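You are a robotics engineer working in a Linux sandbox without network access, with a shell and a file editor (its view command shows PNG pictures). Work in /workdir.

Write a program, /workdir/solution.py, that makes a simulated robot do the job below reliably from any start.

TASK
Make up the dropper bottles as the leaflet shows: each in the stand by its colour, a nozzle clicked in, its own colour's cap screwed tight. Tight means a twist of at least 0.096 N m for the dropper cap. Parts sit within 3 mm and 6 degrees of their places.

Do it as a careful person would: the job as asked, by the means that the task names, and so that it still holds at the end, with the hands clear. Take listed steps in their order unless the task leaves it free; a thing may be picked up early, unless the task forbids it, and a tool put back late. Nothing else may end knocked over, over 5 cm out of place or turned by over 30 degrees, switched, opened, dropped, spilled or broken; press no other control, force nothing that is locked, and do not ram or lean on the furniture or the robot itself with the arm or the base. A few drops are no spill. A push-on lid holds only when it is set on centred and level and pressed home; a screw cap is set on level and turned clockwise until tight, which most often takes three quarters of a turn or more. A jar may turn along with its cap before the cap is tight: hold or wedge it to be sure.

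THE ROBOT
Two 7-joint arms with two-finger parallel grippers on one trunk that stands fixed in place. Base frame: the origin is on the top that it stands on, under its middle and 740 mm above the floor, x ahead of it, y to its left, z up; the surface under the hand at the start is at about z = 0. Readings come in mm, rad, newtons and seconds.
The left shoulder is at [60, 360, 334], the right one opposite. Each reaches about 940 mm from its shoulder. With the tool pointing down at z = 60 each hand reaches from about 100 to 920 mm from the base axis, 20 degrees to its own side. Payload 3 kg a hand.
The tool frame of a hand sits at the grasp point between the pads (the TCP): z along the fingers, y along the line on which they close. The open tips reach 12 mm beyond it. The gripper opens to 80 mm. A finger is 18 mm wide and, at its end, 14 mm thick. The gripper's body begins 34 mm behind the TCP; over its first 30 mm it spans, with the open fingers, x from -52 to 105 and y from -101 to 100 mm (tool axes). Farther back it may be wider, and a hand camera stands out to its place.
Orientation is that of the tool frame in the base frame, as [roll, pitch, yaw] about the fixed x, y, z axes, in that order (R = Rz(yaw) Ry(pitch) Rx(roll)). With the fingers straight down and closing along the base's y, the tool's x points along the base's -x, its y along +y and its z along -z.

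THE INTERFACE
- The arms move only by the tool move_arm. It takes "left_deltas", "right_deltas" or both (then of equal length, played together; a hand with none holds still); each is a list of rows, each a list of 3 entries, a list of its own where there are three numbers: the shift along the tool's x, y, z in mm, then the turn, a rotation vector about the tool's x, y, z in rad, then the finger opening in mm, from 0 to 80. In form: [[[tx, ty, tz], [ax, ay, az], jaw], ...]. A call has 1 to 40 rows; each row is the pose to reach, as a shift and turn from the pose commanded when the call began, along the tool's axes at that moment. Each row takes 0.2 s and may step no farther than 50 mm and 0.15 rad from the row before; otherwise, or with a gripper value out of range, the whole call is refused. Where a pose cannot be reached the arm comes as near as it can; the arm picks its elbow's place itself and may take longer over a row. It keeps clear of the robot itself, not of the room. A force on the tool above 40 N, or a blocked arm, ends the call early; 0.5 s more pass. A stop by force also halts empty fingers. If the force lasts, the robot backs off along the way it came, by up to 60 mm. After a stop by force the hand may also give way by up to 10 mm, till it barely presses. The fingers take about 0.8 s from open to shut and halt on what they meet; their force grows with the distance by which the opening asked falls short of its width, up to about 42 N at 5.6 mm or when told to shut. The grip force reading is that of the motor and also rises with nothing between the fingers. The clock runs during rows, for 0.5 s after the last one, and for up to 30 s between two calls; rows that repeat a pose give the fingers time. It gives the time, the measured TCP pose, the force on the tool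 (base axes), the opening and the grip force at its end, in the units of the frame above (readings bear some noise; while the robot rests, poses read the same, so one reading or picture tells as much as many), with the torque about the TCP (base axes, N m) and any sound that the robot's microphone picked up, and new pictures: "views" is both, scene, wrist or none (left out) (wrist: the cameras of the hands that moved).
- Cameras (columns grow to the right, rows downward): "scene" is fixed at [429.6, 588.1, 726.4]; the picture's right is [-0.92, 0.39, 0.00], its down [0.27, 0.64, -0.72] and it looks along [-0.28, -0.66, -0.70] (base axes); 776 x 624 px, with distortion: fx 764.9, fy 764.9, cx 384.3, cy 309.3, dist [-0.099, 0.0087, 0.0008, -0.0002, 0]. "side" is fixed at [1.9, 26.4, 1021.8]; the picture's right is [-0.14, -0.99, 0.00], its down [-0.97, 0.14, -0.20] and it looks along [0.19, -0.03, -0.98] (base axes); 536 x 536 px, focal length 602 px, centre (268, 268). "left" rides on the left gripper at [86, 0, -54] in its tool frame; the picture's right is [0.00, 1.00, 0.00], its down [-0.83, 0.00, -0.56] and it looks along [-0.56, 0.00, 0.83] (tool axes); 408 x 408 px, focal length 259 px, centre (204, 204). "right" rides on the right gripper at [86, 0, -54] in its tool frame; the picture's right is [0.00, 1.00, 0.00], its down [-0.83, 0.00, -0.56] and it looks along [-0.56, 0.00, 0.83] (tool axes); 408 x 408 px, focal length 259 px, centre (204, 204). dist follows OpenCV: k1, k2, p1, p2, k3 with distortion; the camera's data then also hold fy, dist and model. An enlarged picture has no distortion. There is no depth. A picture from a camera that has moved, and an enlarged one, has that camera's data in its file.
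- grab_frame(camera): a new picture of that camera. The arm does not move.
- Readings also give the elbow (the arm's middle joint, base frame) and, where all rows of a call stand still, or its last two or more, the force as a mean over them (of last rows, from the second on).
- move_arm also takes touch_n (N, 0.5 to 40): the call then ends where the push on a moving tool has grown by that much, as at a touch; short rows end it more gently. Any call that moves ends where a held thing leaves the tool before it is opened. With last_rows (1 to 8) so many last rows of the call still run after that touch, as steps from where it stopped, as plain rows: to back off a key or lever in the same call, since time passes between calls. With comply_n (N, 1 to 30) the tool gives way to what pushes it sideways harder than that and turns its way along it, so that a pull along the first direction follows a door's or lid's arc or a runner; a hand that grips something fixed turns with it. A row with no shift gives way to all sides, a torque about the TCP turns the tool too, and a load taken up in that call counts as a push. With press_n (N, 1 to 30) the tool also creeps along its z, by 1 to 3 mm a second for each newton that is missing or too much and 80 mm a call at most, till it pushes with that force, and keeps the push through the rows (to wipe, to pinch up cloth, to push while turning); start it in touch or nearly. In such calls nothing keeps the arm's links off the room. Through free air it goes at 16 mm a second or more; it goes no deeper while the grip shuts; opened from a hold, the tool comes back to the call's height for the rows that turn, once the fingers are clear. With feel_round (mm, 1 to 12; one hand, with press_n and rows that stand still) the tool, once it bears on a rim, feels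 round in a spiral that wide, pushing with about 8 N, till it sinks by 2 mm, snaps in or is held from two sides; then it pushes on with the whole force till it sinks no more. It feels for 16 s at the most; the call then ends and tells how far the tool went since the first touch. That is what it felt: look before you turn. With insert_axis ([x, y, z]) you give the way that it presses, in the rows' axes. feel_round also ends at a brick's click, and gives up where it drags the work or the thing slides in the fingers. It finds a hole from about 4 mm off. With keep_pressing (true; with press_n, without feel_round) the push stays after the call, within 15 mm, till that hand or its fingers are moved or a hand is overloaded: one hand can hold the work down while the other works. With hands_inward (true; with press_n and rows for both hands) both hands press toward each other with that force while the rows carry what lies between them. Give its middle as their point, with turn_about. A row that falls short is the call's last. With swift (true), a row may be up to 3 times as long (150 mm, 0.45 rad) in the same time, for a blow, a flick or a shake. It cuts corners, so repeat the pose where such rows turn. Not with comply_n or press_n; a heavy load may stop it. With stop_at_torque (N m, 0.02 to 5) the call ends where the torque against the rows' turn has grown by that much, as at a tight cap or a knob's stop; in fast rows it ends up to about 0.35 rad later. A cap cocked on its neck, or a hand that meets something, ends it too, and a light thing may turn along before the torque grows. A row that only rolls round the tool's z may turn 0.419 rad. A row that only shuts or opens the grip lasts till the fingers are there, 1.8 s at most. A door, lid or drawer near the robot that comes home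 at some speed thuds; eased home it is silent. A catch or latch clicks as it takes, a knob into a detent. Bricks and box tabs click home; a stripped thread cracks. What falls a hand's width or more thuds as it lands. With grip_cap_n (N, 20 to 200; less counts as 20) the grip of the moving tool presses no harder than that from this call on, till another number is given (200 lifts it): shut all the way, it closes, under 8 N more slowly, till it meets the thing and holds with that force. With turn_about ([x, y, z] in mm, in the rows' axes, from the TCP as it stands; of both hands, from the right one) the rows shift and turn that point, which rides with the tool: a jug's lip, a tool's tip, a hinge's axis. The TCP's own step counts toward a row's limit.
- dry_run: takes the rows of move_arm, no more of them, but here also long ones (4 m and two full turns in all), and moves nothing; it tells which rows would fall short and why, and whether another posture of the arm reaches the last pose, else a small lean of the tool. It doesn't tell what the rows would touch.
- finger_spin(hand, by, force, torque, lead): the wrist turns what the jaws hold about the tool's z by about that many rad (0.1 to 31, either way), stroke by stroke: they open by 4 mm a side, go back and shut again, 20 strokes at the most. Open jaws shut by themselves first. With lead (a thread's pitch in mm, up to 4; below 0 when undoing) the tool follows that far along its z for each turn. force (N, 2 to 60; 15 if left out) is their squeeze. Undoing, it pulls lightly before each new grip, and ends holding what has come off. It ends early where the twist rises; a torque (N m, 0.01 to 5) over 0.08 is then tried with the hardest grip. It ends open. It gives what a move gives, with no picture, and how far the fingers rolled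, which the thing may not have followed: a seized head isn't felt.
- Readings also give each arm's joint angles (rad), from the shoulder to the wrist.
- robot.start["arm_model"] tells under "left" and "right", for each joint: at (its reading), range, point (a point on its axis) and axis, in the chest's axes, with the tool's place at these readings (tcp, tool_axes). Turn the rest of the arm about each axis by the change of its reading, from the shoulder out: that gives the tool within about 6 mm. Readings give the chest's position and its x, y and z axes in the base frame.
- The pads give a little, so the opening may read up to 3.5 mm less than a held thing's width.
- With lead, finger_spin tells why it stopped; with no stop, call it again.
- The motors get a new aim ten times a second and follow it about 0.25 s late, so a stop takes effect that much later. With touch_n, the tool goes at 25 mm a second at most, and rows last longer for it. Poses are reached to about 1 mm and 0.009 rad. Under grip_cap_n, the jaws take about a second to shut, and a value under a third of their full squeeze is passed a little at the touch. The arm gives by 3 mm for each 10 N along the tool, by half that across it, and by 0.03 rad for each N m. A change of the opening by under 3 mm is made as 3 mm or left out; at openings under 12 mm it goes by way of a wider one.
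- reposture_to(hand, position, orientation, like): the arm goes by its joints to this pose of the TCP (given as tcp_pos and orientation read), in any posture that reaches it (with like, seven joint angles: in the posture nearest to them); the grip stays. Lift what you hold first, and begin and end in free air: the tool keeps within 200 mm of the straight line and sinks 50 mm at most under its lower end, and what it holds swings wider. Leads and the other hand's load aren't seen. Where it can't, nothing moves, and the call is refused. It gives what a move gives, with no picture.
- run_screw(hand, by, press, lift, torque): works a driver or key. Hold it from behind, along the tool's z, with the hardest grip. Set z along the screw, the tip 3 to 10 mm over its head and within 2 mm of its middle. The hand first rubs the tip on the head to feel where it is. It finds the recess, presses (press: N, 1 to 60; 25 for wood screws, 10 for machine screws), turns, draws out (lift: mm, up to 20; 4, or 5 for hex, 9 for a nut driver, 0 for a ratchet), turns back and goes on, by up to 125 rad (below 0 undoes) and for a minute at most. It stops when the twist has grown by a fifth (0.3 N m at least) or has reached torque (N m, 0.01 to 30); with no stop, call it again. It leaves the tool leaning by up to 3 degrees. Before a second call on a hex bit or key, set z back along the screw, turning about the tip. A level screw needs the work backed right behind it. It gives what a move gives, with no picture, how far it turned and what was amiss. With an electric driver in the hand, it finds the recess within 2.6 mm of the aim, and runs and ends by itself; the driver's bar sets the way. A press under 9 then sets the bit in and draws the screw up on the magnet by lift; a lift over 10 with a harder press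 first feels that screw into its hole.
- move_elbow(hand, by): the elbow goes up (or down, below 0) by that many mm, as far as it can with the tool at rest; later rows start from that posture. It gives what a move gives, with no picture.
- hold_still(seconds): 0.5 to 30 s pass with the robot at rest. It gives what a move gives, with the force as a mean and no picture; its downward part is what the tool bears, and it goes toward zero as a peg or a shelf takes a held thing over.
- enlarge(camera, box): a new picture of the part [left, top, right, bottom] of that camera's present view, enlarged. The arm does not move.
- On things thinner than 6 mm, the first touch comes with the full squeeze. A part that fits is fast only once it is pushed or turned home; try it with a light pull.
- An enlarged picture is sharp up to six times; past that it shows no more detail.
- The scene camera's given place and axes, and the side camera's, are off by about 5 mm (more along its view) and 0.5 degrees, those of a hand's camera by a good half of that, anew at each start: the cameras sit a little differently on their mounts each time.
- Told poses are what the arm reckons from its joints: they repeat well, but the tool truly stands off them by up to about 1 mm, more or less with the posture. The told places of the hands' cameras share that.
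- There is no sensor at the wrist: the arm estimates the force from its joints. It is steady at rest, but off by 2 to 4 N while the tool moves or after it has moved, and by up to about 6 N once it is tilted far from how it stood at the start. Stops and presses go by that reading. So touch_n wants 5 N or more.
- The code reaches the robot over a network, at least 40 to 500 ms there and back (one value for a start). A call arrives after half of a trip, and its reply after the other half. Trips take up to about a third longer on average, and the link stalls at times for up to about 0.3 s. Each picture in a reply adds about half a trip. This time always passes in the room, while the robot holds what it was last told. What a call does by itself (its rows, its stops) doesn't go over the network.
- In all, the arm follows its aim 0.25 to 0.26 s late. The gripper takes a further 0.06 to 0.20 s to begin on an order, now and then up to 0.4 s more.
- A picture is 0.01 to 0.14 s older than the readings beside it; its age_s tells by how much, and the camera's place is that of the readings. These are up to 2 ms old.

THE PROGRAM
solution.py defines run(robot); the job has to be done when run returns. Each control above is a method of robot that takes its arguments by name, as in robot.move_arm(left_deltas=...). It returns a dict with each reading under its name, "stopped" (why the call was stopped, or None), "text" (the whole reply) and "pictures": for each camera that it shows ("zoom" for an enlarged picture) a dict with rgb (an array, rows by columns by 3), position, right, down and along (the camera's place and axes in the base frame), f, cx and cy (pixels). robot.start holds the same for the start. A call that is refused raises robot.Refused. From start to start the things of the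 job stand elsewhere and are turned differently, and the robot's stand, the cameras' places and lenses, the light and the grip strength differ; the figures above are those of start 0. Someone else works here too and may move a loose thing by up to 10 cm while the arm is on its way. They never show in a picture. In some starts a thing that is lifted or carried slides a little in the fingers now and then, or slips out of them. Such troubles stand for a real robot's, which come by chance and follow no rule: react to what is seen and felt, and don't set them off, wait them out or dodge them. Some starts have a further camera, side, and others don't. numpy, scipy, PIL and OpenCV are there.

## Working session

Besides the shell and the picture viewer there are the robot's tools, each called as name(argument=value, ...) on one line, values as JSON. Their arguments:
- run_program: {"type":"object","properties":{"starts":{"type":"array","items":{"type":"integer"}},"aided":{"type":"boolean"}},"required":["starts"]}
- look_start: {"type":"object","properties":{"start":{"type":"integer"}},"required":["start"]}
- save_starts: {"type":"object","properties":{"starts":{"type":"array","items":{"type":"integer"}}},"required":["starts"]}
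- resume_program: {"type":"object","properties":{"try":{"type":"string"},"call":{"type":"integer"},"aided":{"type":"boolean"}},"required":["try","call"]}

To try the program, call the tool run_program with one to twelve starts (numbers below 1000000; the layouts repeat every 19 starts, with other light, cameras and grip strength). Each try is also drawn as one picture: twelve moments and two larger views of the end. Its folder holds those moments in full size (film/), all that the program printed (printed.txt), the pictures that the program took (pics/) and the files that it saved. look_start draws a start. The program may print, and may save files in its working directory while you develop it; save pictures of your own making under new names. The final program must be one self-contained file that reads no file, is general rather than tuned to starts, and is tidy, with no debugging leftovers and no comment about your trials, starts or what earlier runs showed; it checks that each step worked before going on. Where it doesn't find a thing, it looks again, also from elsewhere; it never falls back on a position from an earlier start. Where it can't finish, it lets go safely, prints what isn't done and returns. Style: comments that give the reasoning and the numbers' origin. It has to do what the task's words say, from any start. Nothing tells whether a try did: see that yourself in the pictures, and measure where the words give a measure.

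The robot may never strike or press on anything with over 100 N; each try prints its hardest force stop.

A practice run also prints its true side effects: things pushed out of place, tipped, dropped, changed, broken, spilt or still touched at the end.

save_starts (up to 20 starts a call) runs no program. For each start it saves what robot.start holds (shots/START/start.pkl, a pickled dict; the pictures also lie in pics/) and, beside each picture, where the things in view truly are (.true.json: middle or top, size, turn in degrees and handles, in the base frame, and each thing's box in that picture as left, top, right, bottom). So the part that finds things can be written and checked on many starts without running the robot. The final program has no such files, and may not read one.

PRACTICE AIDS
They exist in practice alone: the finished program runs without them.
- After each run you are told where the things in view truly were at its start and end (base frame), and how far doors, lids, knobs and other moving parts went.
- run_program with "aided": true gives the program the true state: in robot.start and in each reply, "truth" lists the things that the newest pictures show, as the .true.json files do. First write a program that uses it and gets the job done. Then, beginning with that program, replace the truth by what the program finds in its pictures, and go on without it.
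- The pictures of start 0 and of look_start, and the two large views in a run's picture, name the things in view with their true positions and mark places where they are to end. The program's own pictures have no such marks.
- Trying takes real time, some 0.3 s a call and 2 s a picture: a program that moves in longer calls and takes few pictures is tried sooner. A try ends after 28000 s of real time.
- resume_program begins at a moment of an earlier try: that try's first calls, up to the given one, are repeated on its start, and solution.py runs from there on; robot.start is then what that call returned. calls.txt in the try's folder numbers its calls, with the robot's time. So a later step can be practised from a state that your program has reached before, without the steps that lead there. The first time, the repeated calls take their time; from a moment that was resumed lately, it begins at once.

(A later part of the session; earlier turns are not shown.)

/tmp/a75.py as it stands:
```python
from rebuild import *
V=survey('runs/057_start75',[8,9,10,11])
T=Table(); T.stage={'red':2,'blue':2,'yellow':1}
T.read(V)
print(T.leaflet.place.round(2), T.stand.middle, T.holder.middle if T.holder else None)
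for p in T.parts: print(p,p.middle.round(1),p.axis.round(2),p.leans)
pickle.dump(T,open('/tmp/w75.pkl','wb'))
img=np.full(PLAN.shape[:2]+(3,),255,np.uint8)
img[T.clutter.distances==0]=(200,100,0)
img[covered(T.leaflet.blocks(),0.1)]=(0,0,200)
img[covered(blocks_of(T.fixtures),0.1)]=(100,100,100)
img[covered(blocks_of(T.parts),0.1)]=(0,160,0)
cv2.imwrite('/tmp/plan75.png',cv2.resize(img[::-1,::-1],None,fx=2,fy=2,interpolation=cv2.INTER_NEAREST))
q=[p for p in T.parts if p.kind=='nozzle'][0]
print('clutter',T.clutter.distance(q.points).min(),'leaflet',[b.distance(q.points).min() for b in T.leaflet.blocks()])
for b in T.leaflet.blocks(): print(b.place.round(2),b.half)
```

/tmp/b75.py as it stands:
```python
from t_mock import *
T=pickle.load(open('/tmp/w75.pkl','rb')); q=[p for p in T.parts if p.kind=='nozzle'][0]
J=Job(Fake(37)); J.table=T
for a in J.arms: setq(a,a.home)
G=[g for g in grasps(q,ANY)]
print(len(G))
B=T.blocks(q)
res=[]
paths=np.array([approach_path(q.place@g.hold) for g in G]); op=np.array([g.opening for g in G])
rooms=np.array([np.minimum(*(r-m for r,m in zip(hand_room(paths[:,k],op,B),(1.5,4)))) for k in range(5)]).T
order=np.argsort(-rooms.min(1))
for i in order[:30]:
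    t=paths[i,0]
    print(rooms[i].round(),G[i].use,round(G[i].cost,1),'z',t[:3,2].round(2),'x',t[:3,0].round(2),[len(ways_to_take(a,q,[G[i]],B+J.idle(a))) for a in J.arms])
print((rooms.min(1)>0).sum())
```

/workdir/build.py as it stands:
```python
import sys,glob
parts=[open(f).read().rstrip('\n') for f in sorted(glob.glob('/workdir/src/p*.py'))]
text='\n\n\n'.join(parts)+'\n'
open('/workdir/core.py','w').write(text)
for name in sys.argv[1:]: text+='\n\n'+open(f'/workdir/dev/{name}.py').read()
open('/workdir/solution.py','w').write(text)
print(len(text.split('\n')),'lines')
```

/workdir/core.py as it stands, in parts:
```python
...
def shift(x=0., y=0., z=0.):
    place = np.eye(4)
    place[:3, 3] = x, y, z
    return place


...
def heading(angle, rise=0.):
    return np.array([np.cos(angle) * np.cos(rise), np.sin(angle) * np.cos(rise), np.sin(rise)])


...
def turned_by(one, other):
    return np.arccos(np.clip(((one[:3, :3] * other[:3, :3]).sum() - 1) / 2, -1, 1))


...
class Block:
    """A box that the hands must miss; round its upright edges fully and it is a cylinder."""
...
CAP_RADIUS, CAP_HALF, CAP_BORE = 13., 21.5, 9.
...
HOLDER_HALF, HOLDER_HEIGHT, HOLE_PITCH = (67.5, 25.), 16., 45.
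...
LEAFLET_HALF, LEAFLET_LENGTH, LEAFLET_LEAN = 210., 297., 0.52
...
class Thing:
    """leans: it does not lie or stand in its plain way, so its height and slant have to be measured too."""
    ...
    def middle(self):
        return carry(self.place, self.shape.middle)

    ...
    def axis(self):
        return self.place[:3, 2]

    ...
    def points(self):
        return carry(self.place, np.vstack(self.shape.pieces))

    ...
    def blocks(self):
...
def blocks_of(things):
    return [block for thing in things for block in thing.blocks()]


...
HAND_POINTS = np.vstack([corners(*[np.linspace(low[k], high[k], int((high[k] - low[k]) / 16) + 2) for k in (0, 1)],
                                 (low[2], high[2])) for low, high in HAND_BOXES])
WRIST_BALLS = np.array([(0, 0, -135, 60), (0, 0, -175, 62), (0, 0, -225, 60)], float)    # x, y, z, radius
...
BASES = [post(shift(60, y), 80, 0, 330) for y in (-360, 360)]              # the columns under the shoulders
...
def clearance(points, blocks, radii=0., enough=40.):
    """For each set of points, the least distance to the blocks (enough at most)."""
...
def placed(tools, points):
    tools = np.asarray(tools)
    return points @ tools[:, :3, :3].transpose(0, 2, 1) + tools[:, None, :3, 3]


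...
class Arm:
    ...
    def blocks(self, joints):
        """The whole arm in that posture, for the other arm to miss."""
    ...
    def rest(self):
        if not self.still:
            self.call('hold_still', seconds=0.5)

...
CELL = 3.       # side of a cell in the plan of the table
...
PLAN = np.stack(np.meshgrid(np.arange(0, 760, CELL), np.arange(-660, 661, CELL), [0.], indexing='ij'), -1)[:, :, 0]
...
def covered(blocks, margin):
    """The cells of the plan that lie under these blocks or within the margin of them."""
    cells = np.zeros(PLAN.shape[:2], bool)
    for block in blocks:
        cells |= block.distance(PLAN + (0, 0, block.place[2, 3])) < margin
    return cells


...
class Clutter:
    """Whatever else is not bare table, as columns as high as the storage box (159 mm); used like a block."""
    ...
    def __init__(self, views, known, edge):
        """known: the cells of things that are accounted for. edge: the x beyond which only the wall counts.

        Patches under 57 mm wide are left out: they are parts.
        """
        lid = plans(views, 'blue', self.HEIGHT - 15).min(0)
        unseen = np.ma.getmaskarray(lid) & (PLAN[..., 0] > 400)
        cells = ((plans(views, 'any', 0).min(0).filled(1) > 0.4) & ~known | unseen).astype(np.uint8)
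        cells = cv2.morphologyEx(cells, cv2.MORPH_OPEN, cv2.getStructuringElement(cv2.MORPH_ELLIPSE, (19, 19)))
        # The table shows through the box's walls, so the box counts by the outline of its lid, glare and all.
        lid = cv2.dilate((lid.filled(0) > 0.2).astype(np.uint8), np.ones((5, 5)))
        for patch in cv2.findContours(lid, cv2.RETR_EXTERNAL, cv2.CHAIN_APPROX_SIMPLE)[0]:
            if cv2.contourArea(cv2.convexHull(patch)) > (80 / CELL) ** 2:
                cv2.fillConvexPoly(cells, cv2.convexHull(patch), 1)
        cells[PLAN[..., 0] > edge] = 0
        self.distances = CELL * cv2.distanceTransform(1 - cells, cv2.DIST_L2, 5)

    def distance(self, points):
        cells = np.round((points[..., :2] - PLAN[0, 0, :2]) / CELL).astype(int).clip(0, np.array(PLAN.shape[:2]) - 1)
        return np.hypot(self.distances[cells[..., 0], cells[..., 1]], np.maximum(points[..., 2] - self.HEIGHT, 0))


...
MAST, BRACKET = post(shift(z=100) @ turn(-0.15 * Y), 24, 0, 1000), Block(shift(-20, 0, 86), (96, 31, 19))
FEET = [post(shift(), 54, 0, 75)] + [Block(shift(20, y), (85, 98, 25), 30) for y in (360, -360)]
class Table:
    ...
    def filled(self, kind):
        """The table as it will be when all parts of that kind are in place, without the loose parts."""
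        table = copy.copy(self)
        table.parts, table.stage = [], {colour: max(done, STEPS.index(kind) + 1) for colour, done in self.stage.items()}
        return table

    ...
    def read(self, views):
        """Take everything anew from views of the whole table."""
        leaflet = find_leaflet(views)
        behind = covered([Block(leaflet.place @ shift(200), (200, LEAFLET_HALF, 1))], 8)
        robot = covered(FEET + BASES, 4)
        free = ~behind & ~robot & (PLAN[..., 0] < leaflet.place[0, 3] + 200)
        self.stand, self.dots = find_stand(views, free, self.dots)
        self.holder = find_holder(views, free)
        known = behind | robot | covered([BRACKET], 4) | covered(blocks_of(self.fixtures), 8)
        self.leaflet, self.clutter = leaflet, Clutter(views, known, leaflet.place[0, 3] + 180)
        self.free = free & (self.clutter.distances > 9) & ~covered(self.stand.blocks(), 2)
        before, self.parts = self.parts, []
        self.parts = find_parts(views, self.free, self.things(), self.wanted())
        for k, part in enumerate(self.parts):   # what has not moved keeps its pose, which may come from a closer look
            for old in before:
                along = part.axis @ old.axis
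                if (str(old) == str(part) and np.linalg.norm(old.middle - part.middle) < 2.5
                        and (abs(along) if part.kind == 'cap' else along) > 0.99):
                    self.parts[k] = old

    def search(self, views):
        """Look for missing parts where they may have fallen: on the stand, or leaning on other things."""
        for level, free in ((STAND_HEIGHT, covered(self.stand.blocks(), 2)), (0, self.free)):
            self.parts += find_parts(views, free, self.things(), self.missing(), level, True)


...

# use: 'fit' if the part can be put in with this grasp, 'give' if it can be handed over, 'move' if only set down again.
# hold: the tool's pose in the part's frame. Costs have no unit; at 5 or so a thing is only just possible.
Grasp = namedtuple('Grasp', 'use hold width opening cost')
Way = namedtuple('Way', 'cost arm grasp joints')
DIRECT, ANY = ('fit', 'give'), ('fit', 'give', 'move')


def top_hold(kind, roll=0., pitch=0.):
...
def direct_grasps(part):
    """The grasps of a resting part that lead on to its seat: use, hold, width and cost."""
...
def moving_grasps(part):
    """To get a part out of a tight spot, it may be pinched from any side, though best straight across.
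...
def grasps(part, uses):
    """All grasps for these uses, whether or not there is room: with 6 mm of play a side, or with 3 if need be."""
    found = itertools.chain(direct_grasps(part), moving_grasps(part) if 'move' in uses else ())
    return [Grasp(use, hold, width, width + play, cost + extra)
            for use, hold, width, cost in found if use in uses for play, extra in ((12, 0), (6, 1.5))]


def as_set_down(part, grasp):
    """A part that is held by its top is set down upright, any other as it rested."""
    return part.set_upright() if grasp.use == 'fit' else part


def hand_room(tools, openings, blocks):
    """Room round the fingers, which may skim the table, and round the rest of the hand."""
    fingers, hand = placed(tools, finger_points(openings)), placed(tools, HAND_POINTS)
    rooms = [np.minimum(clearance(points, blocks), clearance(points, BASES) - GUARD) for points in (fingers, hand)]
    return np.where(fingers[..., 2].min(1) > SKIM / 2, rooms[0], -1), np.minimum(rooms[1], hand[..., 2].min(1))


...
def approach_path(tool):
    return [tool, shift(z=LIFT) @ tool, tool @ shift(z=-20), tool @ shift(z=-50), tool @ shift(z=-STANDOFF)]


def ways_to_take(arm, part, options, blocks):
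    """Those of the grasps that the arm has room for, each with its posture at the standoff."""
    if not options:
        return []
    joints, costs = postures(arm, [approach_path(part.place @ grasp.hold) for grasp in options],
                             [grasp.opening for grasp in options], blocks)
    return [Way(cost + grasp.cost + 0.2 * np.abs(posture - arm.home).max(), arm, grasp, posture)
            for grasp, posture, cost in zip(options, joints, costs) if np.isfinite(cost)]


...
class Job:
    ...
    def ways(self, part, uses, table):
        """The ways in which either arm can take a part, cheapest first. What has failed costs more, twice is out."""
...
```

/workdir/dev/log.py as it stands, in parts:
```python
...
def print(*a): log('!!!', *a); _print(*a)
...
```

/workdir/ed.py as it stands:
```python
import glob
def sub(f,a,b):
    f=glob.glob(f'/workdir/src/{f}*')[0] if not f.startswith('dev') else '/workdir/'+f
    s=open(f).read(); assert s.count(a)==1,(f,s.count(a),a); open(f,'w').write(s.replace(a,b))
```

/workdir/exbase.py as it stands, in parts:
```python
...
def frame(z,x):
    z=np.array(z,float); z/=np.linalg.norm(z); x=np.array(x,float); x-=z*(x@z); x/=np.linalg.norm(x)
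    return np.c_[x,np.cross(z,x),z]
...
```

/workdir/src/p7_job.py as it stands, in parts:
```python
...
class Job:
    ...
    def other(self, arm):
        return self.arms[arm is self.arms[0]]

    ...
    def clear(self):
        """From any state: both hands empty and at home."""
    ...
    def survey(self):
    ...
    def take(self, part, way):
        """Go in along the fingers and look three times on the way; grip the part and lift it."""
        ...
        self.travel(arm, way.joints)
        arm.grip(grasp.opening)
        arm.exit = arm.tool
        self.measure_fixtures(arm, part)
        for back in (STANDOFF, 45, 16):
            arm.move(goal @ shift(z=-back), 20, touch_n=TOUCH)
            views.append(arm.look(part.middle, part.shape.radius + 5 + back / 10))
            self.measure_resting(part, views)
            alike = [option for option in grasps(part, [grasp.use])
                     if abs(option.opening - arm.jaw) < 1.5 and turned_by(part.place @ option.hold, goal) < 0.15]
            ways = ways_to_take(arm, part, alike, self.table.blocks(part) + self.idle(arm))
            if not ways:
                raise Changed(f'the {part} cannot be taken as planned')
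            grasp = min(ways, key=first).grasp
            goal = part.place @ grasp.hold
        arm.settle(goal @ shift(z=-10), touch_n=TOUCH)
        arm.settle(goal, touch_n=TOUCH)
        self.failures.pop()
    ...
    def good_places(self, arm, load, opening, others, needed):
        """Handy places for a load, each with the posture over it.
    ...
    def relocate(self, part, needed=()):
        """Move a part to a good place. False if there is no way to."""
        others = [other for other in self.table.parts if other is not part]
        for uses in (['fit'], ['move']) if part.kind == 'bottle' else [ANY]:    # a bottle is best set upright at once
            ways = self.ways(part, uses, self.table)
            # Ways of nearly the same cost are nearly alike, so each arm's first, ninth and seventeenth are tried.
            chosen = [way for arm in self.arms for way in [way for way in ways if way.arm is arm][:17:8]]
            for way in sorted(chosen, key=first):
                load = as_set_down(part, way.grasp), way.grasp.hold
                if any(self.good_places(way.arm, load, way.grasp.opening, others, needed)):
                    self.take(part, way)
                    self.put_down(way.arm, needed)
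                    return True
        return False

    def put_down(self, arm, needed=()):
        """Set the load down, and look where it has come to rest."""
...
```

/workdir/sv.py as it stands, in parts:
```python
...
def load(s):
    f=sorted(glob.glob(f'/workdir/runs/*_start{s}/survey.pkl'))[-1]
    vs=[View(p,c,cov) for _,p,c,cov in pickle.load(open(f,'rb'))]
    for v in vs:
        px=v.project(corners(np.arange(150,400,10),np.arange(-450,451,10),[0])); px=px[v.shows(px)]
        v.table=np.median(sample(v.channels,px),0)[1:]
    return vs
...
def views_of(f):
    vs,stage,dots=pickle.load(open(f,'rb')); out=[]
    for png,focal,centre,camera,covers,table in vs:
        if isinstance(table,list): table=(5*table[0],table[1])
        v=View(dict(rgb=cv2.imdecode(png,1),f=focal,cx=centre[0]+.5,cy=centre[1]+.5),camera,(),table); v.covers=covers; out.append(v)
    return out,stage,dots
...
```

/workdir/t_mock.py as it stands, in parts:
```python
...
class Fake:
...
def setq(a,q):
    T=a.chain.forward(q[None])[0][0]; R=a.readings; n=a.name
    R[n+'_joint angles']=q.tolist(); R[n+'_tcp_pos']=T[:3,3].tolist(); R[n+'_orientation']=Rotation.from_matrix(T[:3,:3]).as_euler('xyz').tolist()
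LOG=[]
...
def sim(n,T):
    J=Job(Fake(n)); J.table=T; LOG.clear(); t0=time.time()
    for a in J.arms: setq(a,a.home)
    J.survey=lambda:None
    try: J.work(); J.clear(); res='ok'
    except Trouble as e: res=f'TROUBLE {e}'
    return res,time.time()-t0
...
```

```bash
cd /workdir && python - <<'E'
from ed import sub
sub('p5','''        lid = cv2.dilate((lid.filled(0) > 0.2).astype(np.uint8), np.ones((5, 5)))
        for patch in cv2.findContours(lid, cv2.RETR_EXTERNAL, cv2.CHAIN_APPROX_SIMPLE)[0]:
            if cv2.contourArea(cv2.convexHull(patch)) > (80 / CELL) ** 2:
                cv2.fillConvexPoly(cells, cv2.convexHull(patch), 1)
        cells[PLAN[..., 0] > edge] = 0
        self.distances = CELL * cv2.distanceTransform(1 - cells, cv2.DIST_L2, 5)

    def distance(self, points):
        cells = np.round((points[..., :2] - PLAN[0, 0, :2]) / CELL).astype(int).clip(0, np.array(PLAN.shape[:2]) - 1)
        return np.hypot(self.distances[cells[..., 0], cells[..., 1]], np.maximum(points[..., 2] - self.HEIGHT, 0))
''','''        lid, box = cv2.dilate((lid.filled(0) > 0.2).astype(np.uint8), np.ones((5, 5))), np.zeros_like(cells)
        for patch in cv2.findContours(lid, cv2.RETR_EXTERNAL, cv2.CHAIN_APPROX_SIMPLE)[0]:
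            if cv2.contourArea(cv2.convexHull(patch)) > (80 / CELL) ** 2:
                cv2.fillConvexPoly(box, cv2.convexHull(patch), 1)
        cells[PLAN[..., 0] > edge] = 0
        self.rest, outside, inside = (CELL * cv2.distanceTransform(gaps, cv2.DIST_L2, 5).clip(0, 1000)
                                      for gaps in (1 - cells, 1 - box, box))
        self.box = outside - inside

    def distance(self, points):
        """The box's walls draw in under its lid, which begins 136 mm up: by 30 mm at the foot, of which 25 count."""
        cells = np.round((points[..., :2] - PLAN[0, 0, :2]) / CELL).astype(int).clip(0, np.array(PLAN.shape[:2]) - 1)
        cells, height = (cells[..., 0], cells[..., 1]), points[..., 2]
        aside = np.minimum(self.rest[cells], self.box[cells] + np.interp(height, (0, 130), (25, 0)))
        return np.hypot(np.maximum(aside, 0), np.maximum(height - self.HEIGHT, 0))
''')
sub('p5','(self.clutter.distances > 9)','(self.clutter.distance(PLAN) > 9)')
E
python build.py && sed -i 's/^V=survey.*/V=pickle.load(open("\/tmp\/v75.pkl","rb"))/; s/T.clutter.distances==0/T.clutter.distance(PLAN)==0/' /tmp/a75.py && PYTHONPATH=.:$PYTHONPATH timeout 500 python /tmp/a75.py | sed -n 5,10p && PYTHONPATH=.:$PYTHONPATH timeout 500 python /tmp/b75.py | cut -c1-130 | (head -14; tail -1)
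```

```text
2181 lines
blue cap [ 354.  -323.6   13.4] [-0.71  0.71  0.  ] False
red cap [ 431.3 -327.3   13.4] [0.52 0.86 0.  ] False
yellow cap [ 180.4 -166.5   13.9] [0.96 0.28 0.  ] False
nozzle [553.4 190.9   6.1] [ 0.86  0.44 -0.27] False
clutter 65.19548005723306 leaflet [np.float64(88.3470907431377), np.float64(88.45420472126038)]
[[   0.88   -0.05    0.47  635.96]
6490
[-4. -4. -4. -4. -4.] move 6.1 z [ 0.06 -0.29 -0.96] x [-0.2   0.93 -0.3 ] [0, 0]
[-4. -4. -4. -4. -4.] move 6.3 z [ 0.06 -0.29 -0.96] x [-0.2   0.93 -0.3 ] [0, 0]
[-4. -4. -4. -4. -4.] move 5.2 z [ 0.06 -0.29 -0.96] x [-0.2   0.93 -0.3 ] [0, 0]
[-4. -4. -4. -4. -4.] move 6.7 z [ 0.06 -0.29 -0.96] x [-0.2   0.93 -0.3 ] [0, 0]
[-4. -4. -4. -4. -4.] move 4.4 z [-0.04  0.19 -0.98] x [-0.2   0.96  0.2 ] [0, 0]
[-4. -4. -4. -4. -4.] move 5.9 z [-0.04  0.19 -0.98] x [-0.2   0.96  0.2 ] [0, 0]
[-4. -4. -4. -4. -4.] move 4.6 z [-0.04  0.19 -0.98] x [-0.2   0.96  0.2 ] [0, 0]
[-4. -4. -4. -4. -4.] move 6.1 z [-0.04  0.19 -0.98] x [-0.2   0.96  0.2 ] [0, 0]
[-4. -4. -4. -4. -4.] move 5.1 z [-0.04  0.19 -0.98] x [-0.2   0.96  0.2 ] [0, 0]
[-4. -4. -4. -4. -4.] move 6.6 z [-0.04  0.19 -0.98] x [-0.2   0.96  0.2 ] [0, 0]
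[-4. -4. -4. -4. -4.] move 4.6 z [ 0.06 -0.29 -0.96] x [-0.2   0.93 -0.3 ] [0, 0]
[-4. -4. -4. -4. -4.] move 4.8 z [ 0.06 -0.29 -0.96] x [-0.2   0.93 -0.3 ] [0, 0]
[-4. -4. -4. -4. -4.] move 4.6 z [ 0.04 -0.19 -0.98] x [-0.2   0.96 -0.2 ] [0, 0]
```

```bash
cd /workdir && cat > /tmp/g75.py <<'E'
from t_mock import *
T=pickle.load(open('/tmp/w75.pkl','rb')); q=[p for p in T.parts if p.kind=='nozzle'][0]
J=Job(Fake(37)); J.table=T
for a in J.arms: setq(a,a.home)
C=T.clutter
def signed(points):
    cells = np.round((points[..., :2] - PLAN[0, 0, :2]) / CELL).astype(int).clip(0, np.array(PLAN.shape[:2]) - 1)
    cells, height = (cells[..., 0], cells[..., 1]), points[..., 2]
    a=C.box[cells] + np.interp(height, (0, 130), (25, 0))
    return np.where(height>165,np.hypot(np.maximum(a,0),height-165),a), np.hypot(C.rest[cells],np.maximum(height-165,0))
G=[g for g in grasps(q,ANY)]
paths=np.array([approach_path(q.place@g.hold) for g in G])
R=np.zeros((len(G),5,5))
for k in range(5):
    P=placed(paths[:,k],HAND_POINTS)
    b,r=signed(P); R[:,k,0]=b.min(1); R[:,k,1]=r.min(1)
    R[:,k,2]=clearance(P,T.leaflet.blocks()); R[:,k,3]=P[...,2].min(1)
    W=placed(paths[:,k],WRIST_BALLS[:,:3]); R[:,k,4]=np.minimum((np.minimum(*signed(W))-WRIST_BALLS[:,3]).min(1),clearance(W,T.leaflet.blocks(),WRIST_BALLS[:,3]))
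for name,S in (('all',R),('nolift',R[:,[0,2,3,4]]),('goal',R[:,:1])):
    print(name); seen=set()
    for i in np.argsort(-S.min((1,2)))[:60]:
        t=paths[i,0]; key=tuple(t[:3,2].round(2))+tuple(t[:3,0].round(2))
        if key in seen: continue
        seen.add(key)
        if len(seen)<5: print('  box,rest,leaf,table,wrist',S[i].min(0).round(),'by step',R[i].min(1).round(),round(G[i].cost,1),'z',t[:3,2].round(2),'x',t[:3,0].round(2),t[:3,3].round())
E
PYTHONPATH=.:$PYTHONPATH timeout 500 python /tmp/g75.py
```

```text
all
  box,rest,leaf,table,wrist [-3. 21. -1. 44.  9.] by step [ 2. -3.  5.  2. -1.] 5.1 z [ 0.04  0.09 -1.  ] x [-0.43 -0.9  -0.1 ] [545. 182.  14.]
  box,rest,leaf,table,wrist [-4. 18. -3. 47. -3.] by step [-3. -3. -3. -4. -4.] 5.2 z [ 0.  0. -1.] x [-0.31 -0.95 -0.  ] [546. 183.  13.]
  box,rest,leaf,table,wrist [-6. 24. -5. 44. 10.] by step [-1. -6. -3. -5. -3.] 3.2 z [ 0.05  0.08 -1.  ] x [-0.54 -0.83 -0.1 ] [544. 183.  14.]
  box,rest,leaf,table,wrist [ 3. 18. -6. 44. 12.] by step [-6.  3. -0. 10.  7.] 5.4 z [ 0.03  0.09 -1.  ] x [-0.31 -0.95 -0.1 ] [546. 182.  14.]
nolift
  box,rest,leaf,table,wrist [ 5. 21. -1. 44.  9.] by step [ 2. -3.  5.  2. -1.] 5.1 z [ 0.04  0.09 -1.  ] x [-0.43 -0.9  -0.1 ] [545. 182.  14.]
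  box,rest,leaf,table,wrist [-4. 18. -3. 47. -3.] by step [-3. -3. -3. -4. -4.] 5.2 z [ 0.  0. -1.] x [-0.31 -0.95 -0.  ] [546. 183.  13.]
  box,rest,leaf,table,wrist [ 1. 24. -5. 44. 10.] by step [-1. -6. -3. -5. -3.] 4.7 z [ 0.05  0.08 -1.  ] x [-0.54 -0.83 -0.1 ] [544. 183.  14.]
  box,rest,leaf,table,wrist [10. 18. -6. 44. 12.] by step [-6.  3. -0. 10.  7.] 5.4 z [ 0.03  0.09 -1.  ] x [-0.31 -0.95 -0.1 ] [546. 182.  14.]
goal
  box,rest,leaf,table,wrist [10. 21.  4. 46. 13.] by step [ 4.  3.  2. -0. -4.] 5.9 z [ 0.04  0.09 -1.  ] x [-0.43 -0.9  -0.1 ] [544. 180.  16.]
  box,rest,leaf,table,wrist [ 2. 24. -1. 44. 10.] by step [-1. -6. -3. -5. -3.] 3.2 z [ 0.05  0.08 -1.  ] x [-0.54 -0.83 -0.1 ] [544. 183.  14.]
  box,rest,leaf,table,wrist [ 1. 21. -2. 37. 13.] by step [ -2.  -7.  -5. -10.  -6.] 3.4 z [ 0.11  0.17 -0.98] x [-0.53 -0.82 -0.2 ] [550. 190.  15.]
  box,rest,leaf,table,wrist [ 4. 18. -2. 37. 15.] by step [-2. -4.  2. -3. -7.] 3.8 z [ 0.09  0.18 -0.98] x [-0.42 -0.88 -0.2 ] [551. 190.  15.]
```

```bash
cd /workdir && cat > /tmp/mkworlds.py <<'E'
from t_mock import *
import re,os
done=set()
for n in map(int,sys.argv[1:]):
    fs=sorted(f for f in glob.glob(f'runs/*_start{n}/survey*.pkl'))
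    fs=[f for f in fs if re.search(r'survey0*1?\.pkl',f)] or fs
    try: views=views_of(fs[-1])[0]
    except Exception: views=load(n)
    T=pickle.load(open(f'v/world{n}.pkl','rb')); leaflet=T.leaflet
    behind = covered([Block(leaflet.place @ shift(200), (200, LEAFLET_HALF, 1))], 8)
    known = behind | covered(FEET + BASES, 4) | covered([BRACKET], 4) | covered(blocks_of(T.fixtures), 8)
    T.clutter=Clutter(views, known, leaflet.place[0, 3] + 180)
    pickle.dump(T,open(f'v/world{n}.pkl','wb')); print(n,fs[-1],len(views),(T.clutter.box<0).sum(),flush=True)
E
mkdir -p v/old && cp v/world*.pkl v/old/ && PYTHONPATH=.:$PYTHONPATH timeout 550 python /tmp/mkworlds.py 12 13 14 15 16 17 19 22 23 24 26 27 29 30 33 34 35 37 2>&1 | tail -20
```

```text
12 runs/037_start12/survey1.pkl 4 2027
13 runs/037_start13/survey1.pkl 4 3478
14 runs/037_start14/survey1.pkl 4 5967
15 runs/037_start15/survey1.pkl 4 0
16 runs/037_start16/survey1.pkl 4 2374
17 runs/037_start17/survey1.pkl 4 3653
19 runs/039_start19/survey1.pkl 4 8167
22 runs/039_start22/survey1.pkl 4 3609
23 runs/039_start23/survey1.pkl 4 3689
24 runs/038_start24/survey1.pkl 4 2089
26 runs/039_start26/survey1.pkl 4 3707
27 runs/038_start27/survey1.pkl 4 1988
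29 runs/038_start29/survey1.pkl 4 3770
30 runs/038_start30/survey1.pkl 4 5710
33 runs/038_start33/survey1.pkl 4 6194
34 runs/039_start34/survey1.pkl 4 0
35 runs/038_start35/survey1.pkl 4 2647
37 runs/039_start37/survey1.pkl 4 5765
```

```bash
cd /workdir && cat > /tmp/d8.py <<'E'
from t_mock import *
import core
bad=[(n,k,pl) for n,k,pl,ok in pickle.load(open(f'/tmp/moved{sys.argv[1]}.pkl','rb')) if not ok]
cases=[(n,pickle.load(open(f'v/world{n}.pkl','rb')),Thing(k,pl,'red' if k!='nozzle' else None)) for n,k,pl in bad]
if sys.argv[1]=='3':
    T=pickle.load(open('/tmp/w75.pkl','rb')); cases.append((37,T,[p for p in T.parts if p.kind=='nozzle'][0]))
g0=core.grasps
def rake(part,uses):
    return [Grasp(use,hold@shift(y=s*(36-width/2)),width,80,cost+6) for use,hold,width,cost in moving_grasps(part) for s in (-1,1)]
for n,T,q in cases:
    J=Job(Fake(n)); bare=copy.copy(T); bare.parts=[]; J.table=bare; row=[]
    for a in J.arms: setq(a,a.home)
    t0=time.time()
    for name,f in (("now",g0),("rake",rake)):
        core.grasps=f; w=J.ways(q,ANY,bare); row.append(f'{name}:{round(w[0].cost,1) if w else "-"}/{len(w)}')
        if w: break
    near=min([(b.distance(q.points).min(),nm) for nm,bs in (('base',BASES),('mast',[MAST,BRACKET]+FEET),('clutter',[T.clutter]),('leaf',T.leaflet.blocks()),('fix',blocks_of(T.fixtures)),('wall',T.blocks()[-1:])) for b in bs])
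    if len(row)>1: print(n,q,q.middle[:2].round(),near[1],round(near[0]),*row,f'{time.time()-t0:.0f}s',flush=True)
E
(PYTHONPATH=.:$PYTHONPATH timeout 560 python /tmp/d8.py 2 > /tmp/d82.txt 2>&1 &  PYTHONPATH=.:$PYTHONPATH timeout 560 python /tmp/d8.py 3 > /tmp/d83.txt 2>&1; wait); cat /tmp/d82.txt /tmp/d83.txt
```

```text
14 red bottle [558. 174.] leaf 48 now:-/0 rake:-/0 0s
14 red bottle [561. 141.] leaf 17 now:-/0 rake:-/0 0s
14 red bottle [549. 202.] clutter 36 now:-/0 rake:-/0 0s
15 nozzle [24. 74.] mast 17 now:-/0 rake:14.4/2 8s
15 nozzle [ 54. 199.] mast 53 now:-/0 rake:11.3/22 11s
15 red bottle [166. 349.] base 6 now:-/0 rake:-/0 0s
16 nozzle [78. 13.] mast 14 now:-/0 rake:-/0 5s
16 nozzle [ 62. -53.] mast 20 now:-/0 rake:13.5/33 7s
16 nozzle [ 82. -13.] mast 20 now:-/0 rake:14.5/2 6s
17 nozzle [ 86. -43.] mast 25 now:-/0 rake:11.5/49 8s
19 nozzle [ 457. -199.] leaf 6 now:-/0 rake:14.4/6 5s
19 red cap [ 171. -363.] base 7 now:-/0 rake:-/0 6s
22 red bottle [19. 85.] mast 13 now:-/0 rake:-/0 0s
23 red cap [ -3. -90.] mast 12 now:-/0 rake:-/0 9s
26 nozzle [ 55. -45.] mast 7 now:-/0 rake:14.8/2 6s
30 nozzle [ 171. -336.] base 23 now:-/0 rake:-/0 6s
30 red cap [ 586. -260.] leaf 9 now:-/0 rake:-/0 6s
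37 nozzle [553. 191.] clutter 65 now:-/0 rake:12.9/12 6s
```

```bash
cd /workdir && grep -n "grasp.hold\|option.hold" src/p*.py; cat dev/nip.py; grep -n "CAP_BORE\|HOLE_PITCH\|FREE" -B1 -A1 src/p*.py
```

```text
src/p6_plan.py:160:    joints, costs = postures(arm, [approach_path(part.place @ grasp.hold) for grasp in options],
src/p7_job.py:242:                    gaps = (apart(part.place @ way.grasp.hold, tool) for tool in self.failures)
src/p7_job.py:261:                fitter, hold = ((way.arm, way.grasp.hold) if way.grasp.use == 'fit' else
src/p7_job.py:292:            needed = hand_blocks(part.place @ way.grasp.hold, way.grasp.opening)
src/p7_job.py:313:            if not self.relocate(bottle, hand_blocks(part.place @ ways[0].grasp.hold, ways[0].grasp.opening)):
src/p7_job.py:324:        goal = part.place @ grasp.hold
src/p7_job.py:336:                     if abs(option.opening - arm.jaw) < 1.5 and turned_by(part.place @ option.hold, goal) < 0.15]
src/p7_job.py:341:            goal = part.place @ grasp.hold
src/p7_job.py:347:        arm.load, arm.exit = (as_set_down(part, grasp), grasp.hold), shift(z=LIFT) @ goal
src/p7_job.py:404:                load = as_set_down(part, way.grasp), way.grasp.hold
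def run(robot):
    job = Job(robot); job.clear(); job.survey(); T = job.table
    kind, plan = PLANS[robot.start['left_tcp_pos'][1] > SPLIT]
    part = min((p for p in T.parts if p.kind == kind and p.axis[2] < 0.5), key=lambda p: np.linalg.norm(p.middle[:2] - (350, -250)))
    _mg, _pinch, last = moving_grasps, pinch, []
    def pinch_(part, height, skew, lean, aside=0., over=0.):
        last[:] = skew, lean, aside, over
        return _pinch(part, height, skew, lean, aside, over)
    globals()['pinch'] = pinch_
    job.relocate(part); part = T.parts[-1]
    for skew, lean, shallow, over in plan:
        def mg(part):
            got = []
            for g in _mg(part):
                s = np.degrees(np.arcsin(abs(np.sin(last[0]))))
                if abs(s - skew) < 3 and abs(last[1] - lean) < 0.02 and (abs(last[2]) > 5.01 if shallow < 2 else last[2] == np.copysign(5, lean)) and (last[3] > 0) == over: got.append((round(last[0], 3), abs(last[2]), g))
            for s in {g[0] for g in got}:
                yield sorted((g for g in got if g[0] == s), key=lambda g: g[1])[-(shallow % 2)][2]
        globals()['moving_grasps'] = mg
        info = f'{kind} skew {skew} lean {lean} shallow {shallow} over {over}'
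        try:
            job.failures.clear(); ways = job.ways(part, ['move'], T)
            if not ways: print('no way', info); continue
            way = ways[0]; arm = way.arm; tool = part.place @ way.grasp.hold; before = part.middle
            info += f' tip {tool[:3, 2] @ heading(part.azimuth):.2f} width {way.grasp.width:.1f} z {tool[2, 3]:.0f}'
            job.take(part, way); w = arm.opening
            arm.move(shift(z=60) @ arm.tool); arm.rest(); arm.move(shift(z=-70) @ arm.tool); arm.rest(); w2 = arm.opening
            globals()['moving_grasps'] = _mg
            part, hold = arm.load; left = job.lower(arm, shift(z=-arm.held.lowest) @ arm.tool); job.release(arm); arm.exit = arm.tool @ shift(z=-90); place = arm.tool @ inverse(hold); arm.withdraw()
            part = part.at(place).laid_flat(); T.parts.append(part); job.measure_resting(part, [arm.look(part.middle, 50)], 25)
            print('HELD', info, w, w2, f'left {left:.1f} moved {np.linalg.norm(part.middle - before):.0f}')
        except Trouble as e:
            globals()['moving_grasps'] = _mg; spot = part.middle; job.clear(); job.survey()
            part = min((p for p in T.parts if p.kind == kind), key=lambda p: np.linalg.norm(p.middle - spot))
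            print('FAILED', info, e, f'moved {np.linalg.norm(part.middle - spot):.0f}')
    job.clear()
    if kind == 'nozzle':
        _dg = direct_grasps
        def dg(part):
            for g in _dg(part):
                if part.kind != 'bottle' or (g[2] > 30 and np.hypot(*g[1][:2, 3]) > 5): yield g
        globals()['direct_grasps'] = dg
        for k in range(3):
            try:
                part = [p for p in T.parts if p.kind == 'bottle'][0]
                ways = job.ways(part, ['fit'], T); plan = job.direct(part, T)
                print(part, len(ways), plan and plan[0])
                if plan: job.take(part, plan[1]); job.put_in(plan[1].arm, plan[2]); print('put in')
                elif ways: job.take(part, ways[0]); globals()['direct_grasps'] = _dg; job.put_down(ways[0].arm); print('put down', T.parts[-1].axis); globals()['direct_grasps'] = dg
            except Trouble as e: print('FAILED', e); job.clear(); job.survey()
        job.clear()
SPLIT = 200
CAPS = [(0, .9, 1, 1), (90, .9, 1, 1), (15, .8, 1, 1), (75, .8, 1, 1), (15, -.45, 1, 0), (75, -.45, 1, 0), (0, -.45, 1, 1), (90, -.45, 1, 1), (45, -.45, 2, 0), (30, .6, 2, 0), (60, .6, 2, 0), (45, -.45, 0, 0)]
NOZ = [(45, .6, 2, 0), (30, -.45, 2, 0), (60, -.45, 2, 0), (22.5, -.45, 0, 0), (67.5, -.45, 0, 0), (30, .6, 0, 0), (60, .6, 0, 0), (45, .6, 0, 0), (15, -.45, 1, 1), (75, -.45, 1, 1), (15, .9, 0, 1), (75, .9, 0, 1)]
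PLANS = {True: ('cap', CAPS), False: ('cap', NOZ)}
src/p2_shapes.py-10-# Cap: origin in the middle, z toward the closed end.
src/p2_shapes.py:11:CAP_RADIUS, CAP_HALF, CAP_BORE = 13., 21.5, 9.
src/p2_shapes.py-12-# Bottle: origin in the middle of its foot. Its wall is clear, so what shows is the paint within.
--
src/p2_shapes.py-16-# Nozzle holder: origin under its middle, x along its three holes.
src/p2_shapes.py:17:HOLDER_HALF, HOLDER_HEIGHT, HOLE_PITCH = (67.5, 25.), 16., 45.
src/p2_shapes.py-18-# Leaflet: an A3 sheet that leans back; origin in the middle of its lower edge, x away from the robot.
--
src/p3_vision.py-155-FLAT = (30, 30, 0, 0, 0, 1)     # spreads for a thing that rests on a level: x, y and its turn about z
src/p3_vision.py:156:FREE = (30, 30, 30, 1, 1, 1)
src/p3_vision.py-157-EDGE = 0.05                     # the least slope a pixel of a true edge; grain stays below it
```

```bash
cd /workdir && python - <<'E'
from ed import sub
import re
sub('p2','CAP_RADIUS, CAP_HALF, CAP_BORE = 13., 21.5, 9.','CAP_RADIUS, CAP_HALF = 13., 21.5')
sub('p2','HOLDER_HALF, HOLDER_HEIGHT, HOLE_PITCH = (67.5, 25.), 16., 45.','HOLDER_HALF, HOLDER_HEIGHT = (67.5, 25.), 16.')
sub('p3','FREE = (30, 30, 30, 1, 1, 1)\n','')
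sub('p6','''# use: 'fit' if the part can be put in with this grasp, 'give' if it can be handed over, 'move' if only set down again.
# hold: the tool's pose in the part's frame. Costs have no unit; at 5 or so a thing is only just possible.
Grasp = namedtuple('Grasp', 'use hold width opening cost')
Way = namedtuple('Way', 'cost arm grasp joints')
DIRECT, ANY = ('fit', 'give'), ('fit', 'give', 'move')

''','''Way = namedtuple('Way', 'cost arm grasp joints')       # costs have no unit; at 5 or so a thing is only just possible
DIRECT, ANY = ('fit', 'give'), ('fit', 'give', 'move')


class Grasp(namedtuple('Grasp', 'use hold width opening cost rake')):
    """use: 'fit' if the part can be put in so, 'give' if it can be handed over, 'move' if only set down again.

    hold: the tool's pose in the part's frame. rake: how far the closing fingers have to draw the part there.
    """

    def on(self, part):
        return part.place @ self.hold @ shift(y=self.rake)

''')
sub('p6','''    """All grasps for these uses, whether or not there is room: with 6 mm of play a side, or with 3 if need be."""
    found = itertools.chain(direct_grasps(part), moving_grasps(part) if 'move' in uses else ())
    return [Grasp(use, hold, width, width + play, cost + extra)
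            for use, hold, width, cost in found if use in uses for play, extra in ((12, 0), (6, 1.5))]
''','''    """All grasps for these uses, whether or not there is room: with 6 mm of play a side, or with 3 if need be.

    As a last resort the hand stays aside with its jaws wide, and one finger rakes the part over the table to the other.
    """
    options = []
    for use, hold, width, cost in itertools.chain(direct_grasps(part), moving_grasps(part) if 'move' in uses else ()):
        ways = [(12, 0, 0), (6, 1.5, 0)] * (use in uses)
        if use == 'move' and part.lowest < 3:
            ways += [(6, 6 + 4 * abs(share), share * (74 - width) / 2) for share in (-1, -0.5, 0.5, 1)]
        options += [Grasp(use, hold, width, width + play + 2 * abs(rake), cost + extra, rake)
                    for play, extra, rake in ways]
    return options
''')
sub('p6','''def ways_to_take(arm, part, options, blocks):''','''def can_rake(part, grasp, blocks):
    """Whether the fingers have a free way as they close, tried in steps of their own thickness."""
    openings = np.arange(grasp.width + 6, grasp.opening, 2 * 14)
    return hand_room([grasp.on(part)] * len(openings), openings, blocks)[0].min() > 1.5


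def ways_to_take(arm, part, options, blocks):''')
sub('p6','approach_path(part.place @ grasp.hold)','approach_path(grasp.on(part))')
sub('p6','''            for grasp, posture, cost in zip(options, joints, costs) if np.isfinite(cost)]''','''            for grasp, posture, cost in zip(options, joints, costs)
            if np.isfinite(cost) and (not grasp.rake or can_rake(part, grasp, blocks))]''')
s=open('src/p7_job.py').read()
s=s.replace('part.place @ way.grasp.hold','way.grasp.on(part)').replace('part.place @ ways[0].grasp.hold','ways[0].grasp.on(part)').replace('part.place @ grasp.hold','grasp.on(part)')
s=s.replace('''            alike = [option for option in grasps(part, [grasp.use])
                     if abs(option.opening - arm.jaw) < 1.5 and turned_by(part.place @ option.hold, goal) < 0.15]''','''            alike = [option for option in grasps(part, [grasp.use]) if abs(option.opening - arm.jaw) < 1.5
                     and abs(option.rake - grasp.rake) < 3 and turned_by(option.on(part), goal) < 0.15]''')
s=s.replace('self.good_places(way.arm, load, way.grasp.opening, others, needed)','self.good_places(way.arm, load, way.grasp.width + 12, others, needed)')
open('src/p7_job.py','w').write(s)
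E
grep -n "def lowest" -B1 -A4 src/p2*.py; python build.py && cat > dev/rake.py <<'E'
def run(robot):
    job = Job(robot); job.clear(); job.survey(); T = job.table
    _grasps = grasps
    rng = np.random.default_rng(int(robot.start['left_tcp_pos'][1]))
    for kind in ('nozzle', 'cap'):
        lying = [p for p in T.parts if p.kind == kind and abs(p.axis[2]) < 0.5]
        if not lying: continue
        part = min(lying, key=lambda p: np.linalg.norm(p.middle[:2] - (350, -250)))
        job.relocate(part); part = T.parts[-1]
        for skew, share in ((0, 1), (90, 1), (45, 1), (0, .5), (20, 1), (70, 1), (45, .5)):
            def only(part, uses):
                G = _grasps(part, uses)
                if 'move' not in uses: return G
                return [g for g in G if g.rake and (g.opening > 79) == (share == 1)
                        and abs(np.degrees(np.arcsin(min(abs(g.on(part)[:3, 1] @ heading(part.azimuth)), 1))) - skew) < 8]
            info = f'{kind} skew {skew} share {share}'
            try:
                globals()['grasps'] = only
                job.failures.clear(); ways = job.ways(part, ['move'], T)
                if not ways: print('no way', info); globals()['grasps'] = _grasps; continue
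                way = ways[0]; arm = way.arm; before = part.middle
                info += f' rake {way.grasp.rake:.0f} tip {np.sign(way.grasp.rake) * way.grasp.on(part)[:3, 1] @ heading(part.azimuth):.2f} width {way.grasp.width:.1f}'
                job.take(part, way); w = arm.opening
                globals()['grasps'] = _grasps
                job.put_down(arm); part = T.parts[-1]
                print('HELD', info, w, f'axis {part.axis.round(2)} at {part.middle.round()}')
            except Trouble as e:
                globals()['grasps'] = _grasps; spot = before; job.clear(); job.survey()
                part = min((p for p in T.parts if p.kind == kind), key=lambda p: np.linalg.norm(p.middle - spot))
                print('FAILED', info, e, f'moved {np.linalg.norm(part.middle - spot):.0f}')
    job.clear()
E
cat > /tmp/h75.py <<'E'
from t_mock import *
T=pickle.load(open('/tmp/w75.pkl','rb'))
res,t=sim(37,T); print(res,round(t),' '.join(LOG).replace('> ','>'))
E
PYTHONPATH=.:$PYTHONPATH timeout 500 python /tmp/h75.py
```

```text
89-    @property
90:    def lowest(self):
91-        wall = (BOTTLE_HALF - PAINT_HALF) * np.hypot(*self.axis[:2]) * (self.kind == 'bottle')
92-        return self.points[:, 2].min() - wall
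93-
94-    def blocks(self):
2202 lines
ok 20 
   nozzle[553. 191.] r:move/20/16.5 >>>>PUT[380. 160.] 
   nozzle[380. 160.] r:give/12/0.2 >meet[390. -80. 106.] >>>>>>>>>
   blue cap[ 354. -324.] l:give/26/0.5 >>>meet[390.  10. 106.] >>>>>>>>roll5.0 
   red cap[ 431. -327.] r:give/26/2.4 >meet[390. -80. 106.] >>>>>>roll5.0 
   yellow cap[ 180. -166.] l:give/26/1.3 >meet[390.  10. 106.] >>>>>>>>>roll5.1 >
```

```bash
cd /workdir && python - <<'E'
from ed import sub
sub('p6','''    options = []
    for use, hold, width, cost in itertools.chain(direct_grasps(part), moving_grasps(part) if 'move' in uses else ()):
        ways = [(12, 0, 0), (6, 1.5, 0)] * (use in uses)
        if use == 'move' and part.lowest < 3:
            ways += [(6, 6 + 4 * abs(share), share * (74 - width) / 2) for share in (-1, -0.5, 0.5, 1)]
''','''    options, shares = [], (-1, -0.5, 0.5, 1) if part.lowest < 3 else ()
    for use, hold, width, cost in itertools.chain(direct_grasps(part), moving_grasps(part) if 'move' in uses else ()):
        ways = [(12, 0, 0), (6, 1.5, 0)] if use in uses else []
        if use == 'move':
            ways += [(6, 6 + 4 * abs(share), share * (74 - width) / 2) for share in shares]
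''')
E
python build.py rake && tail -5 solution.py | head -3
```

```text
2235 lines
            except Trouble as e:
                globals()['grasps'] = _grasps; spot = before; job.clear(); job.survey()
                part = min((p for p in T.parts if p.kind == kind), key=lambda p: np.linalg.norm(p.middle - spot))
```

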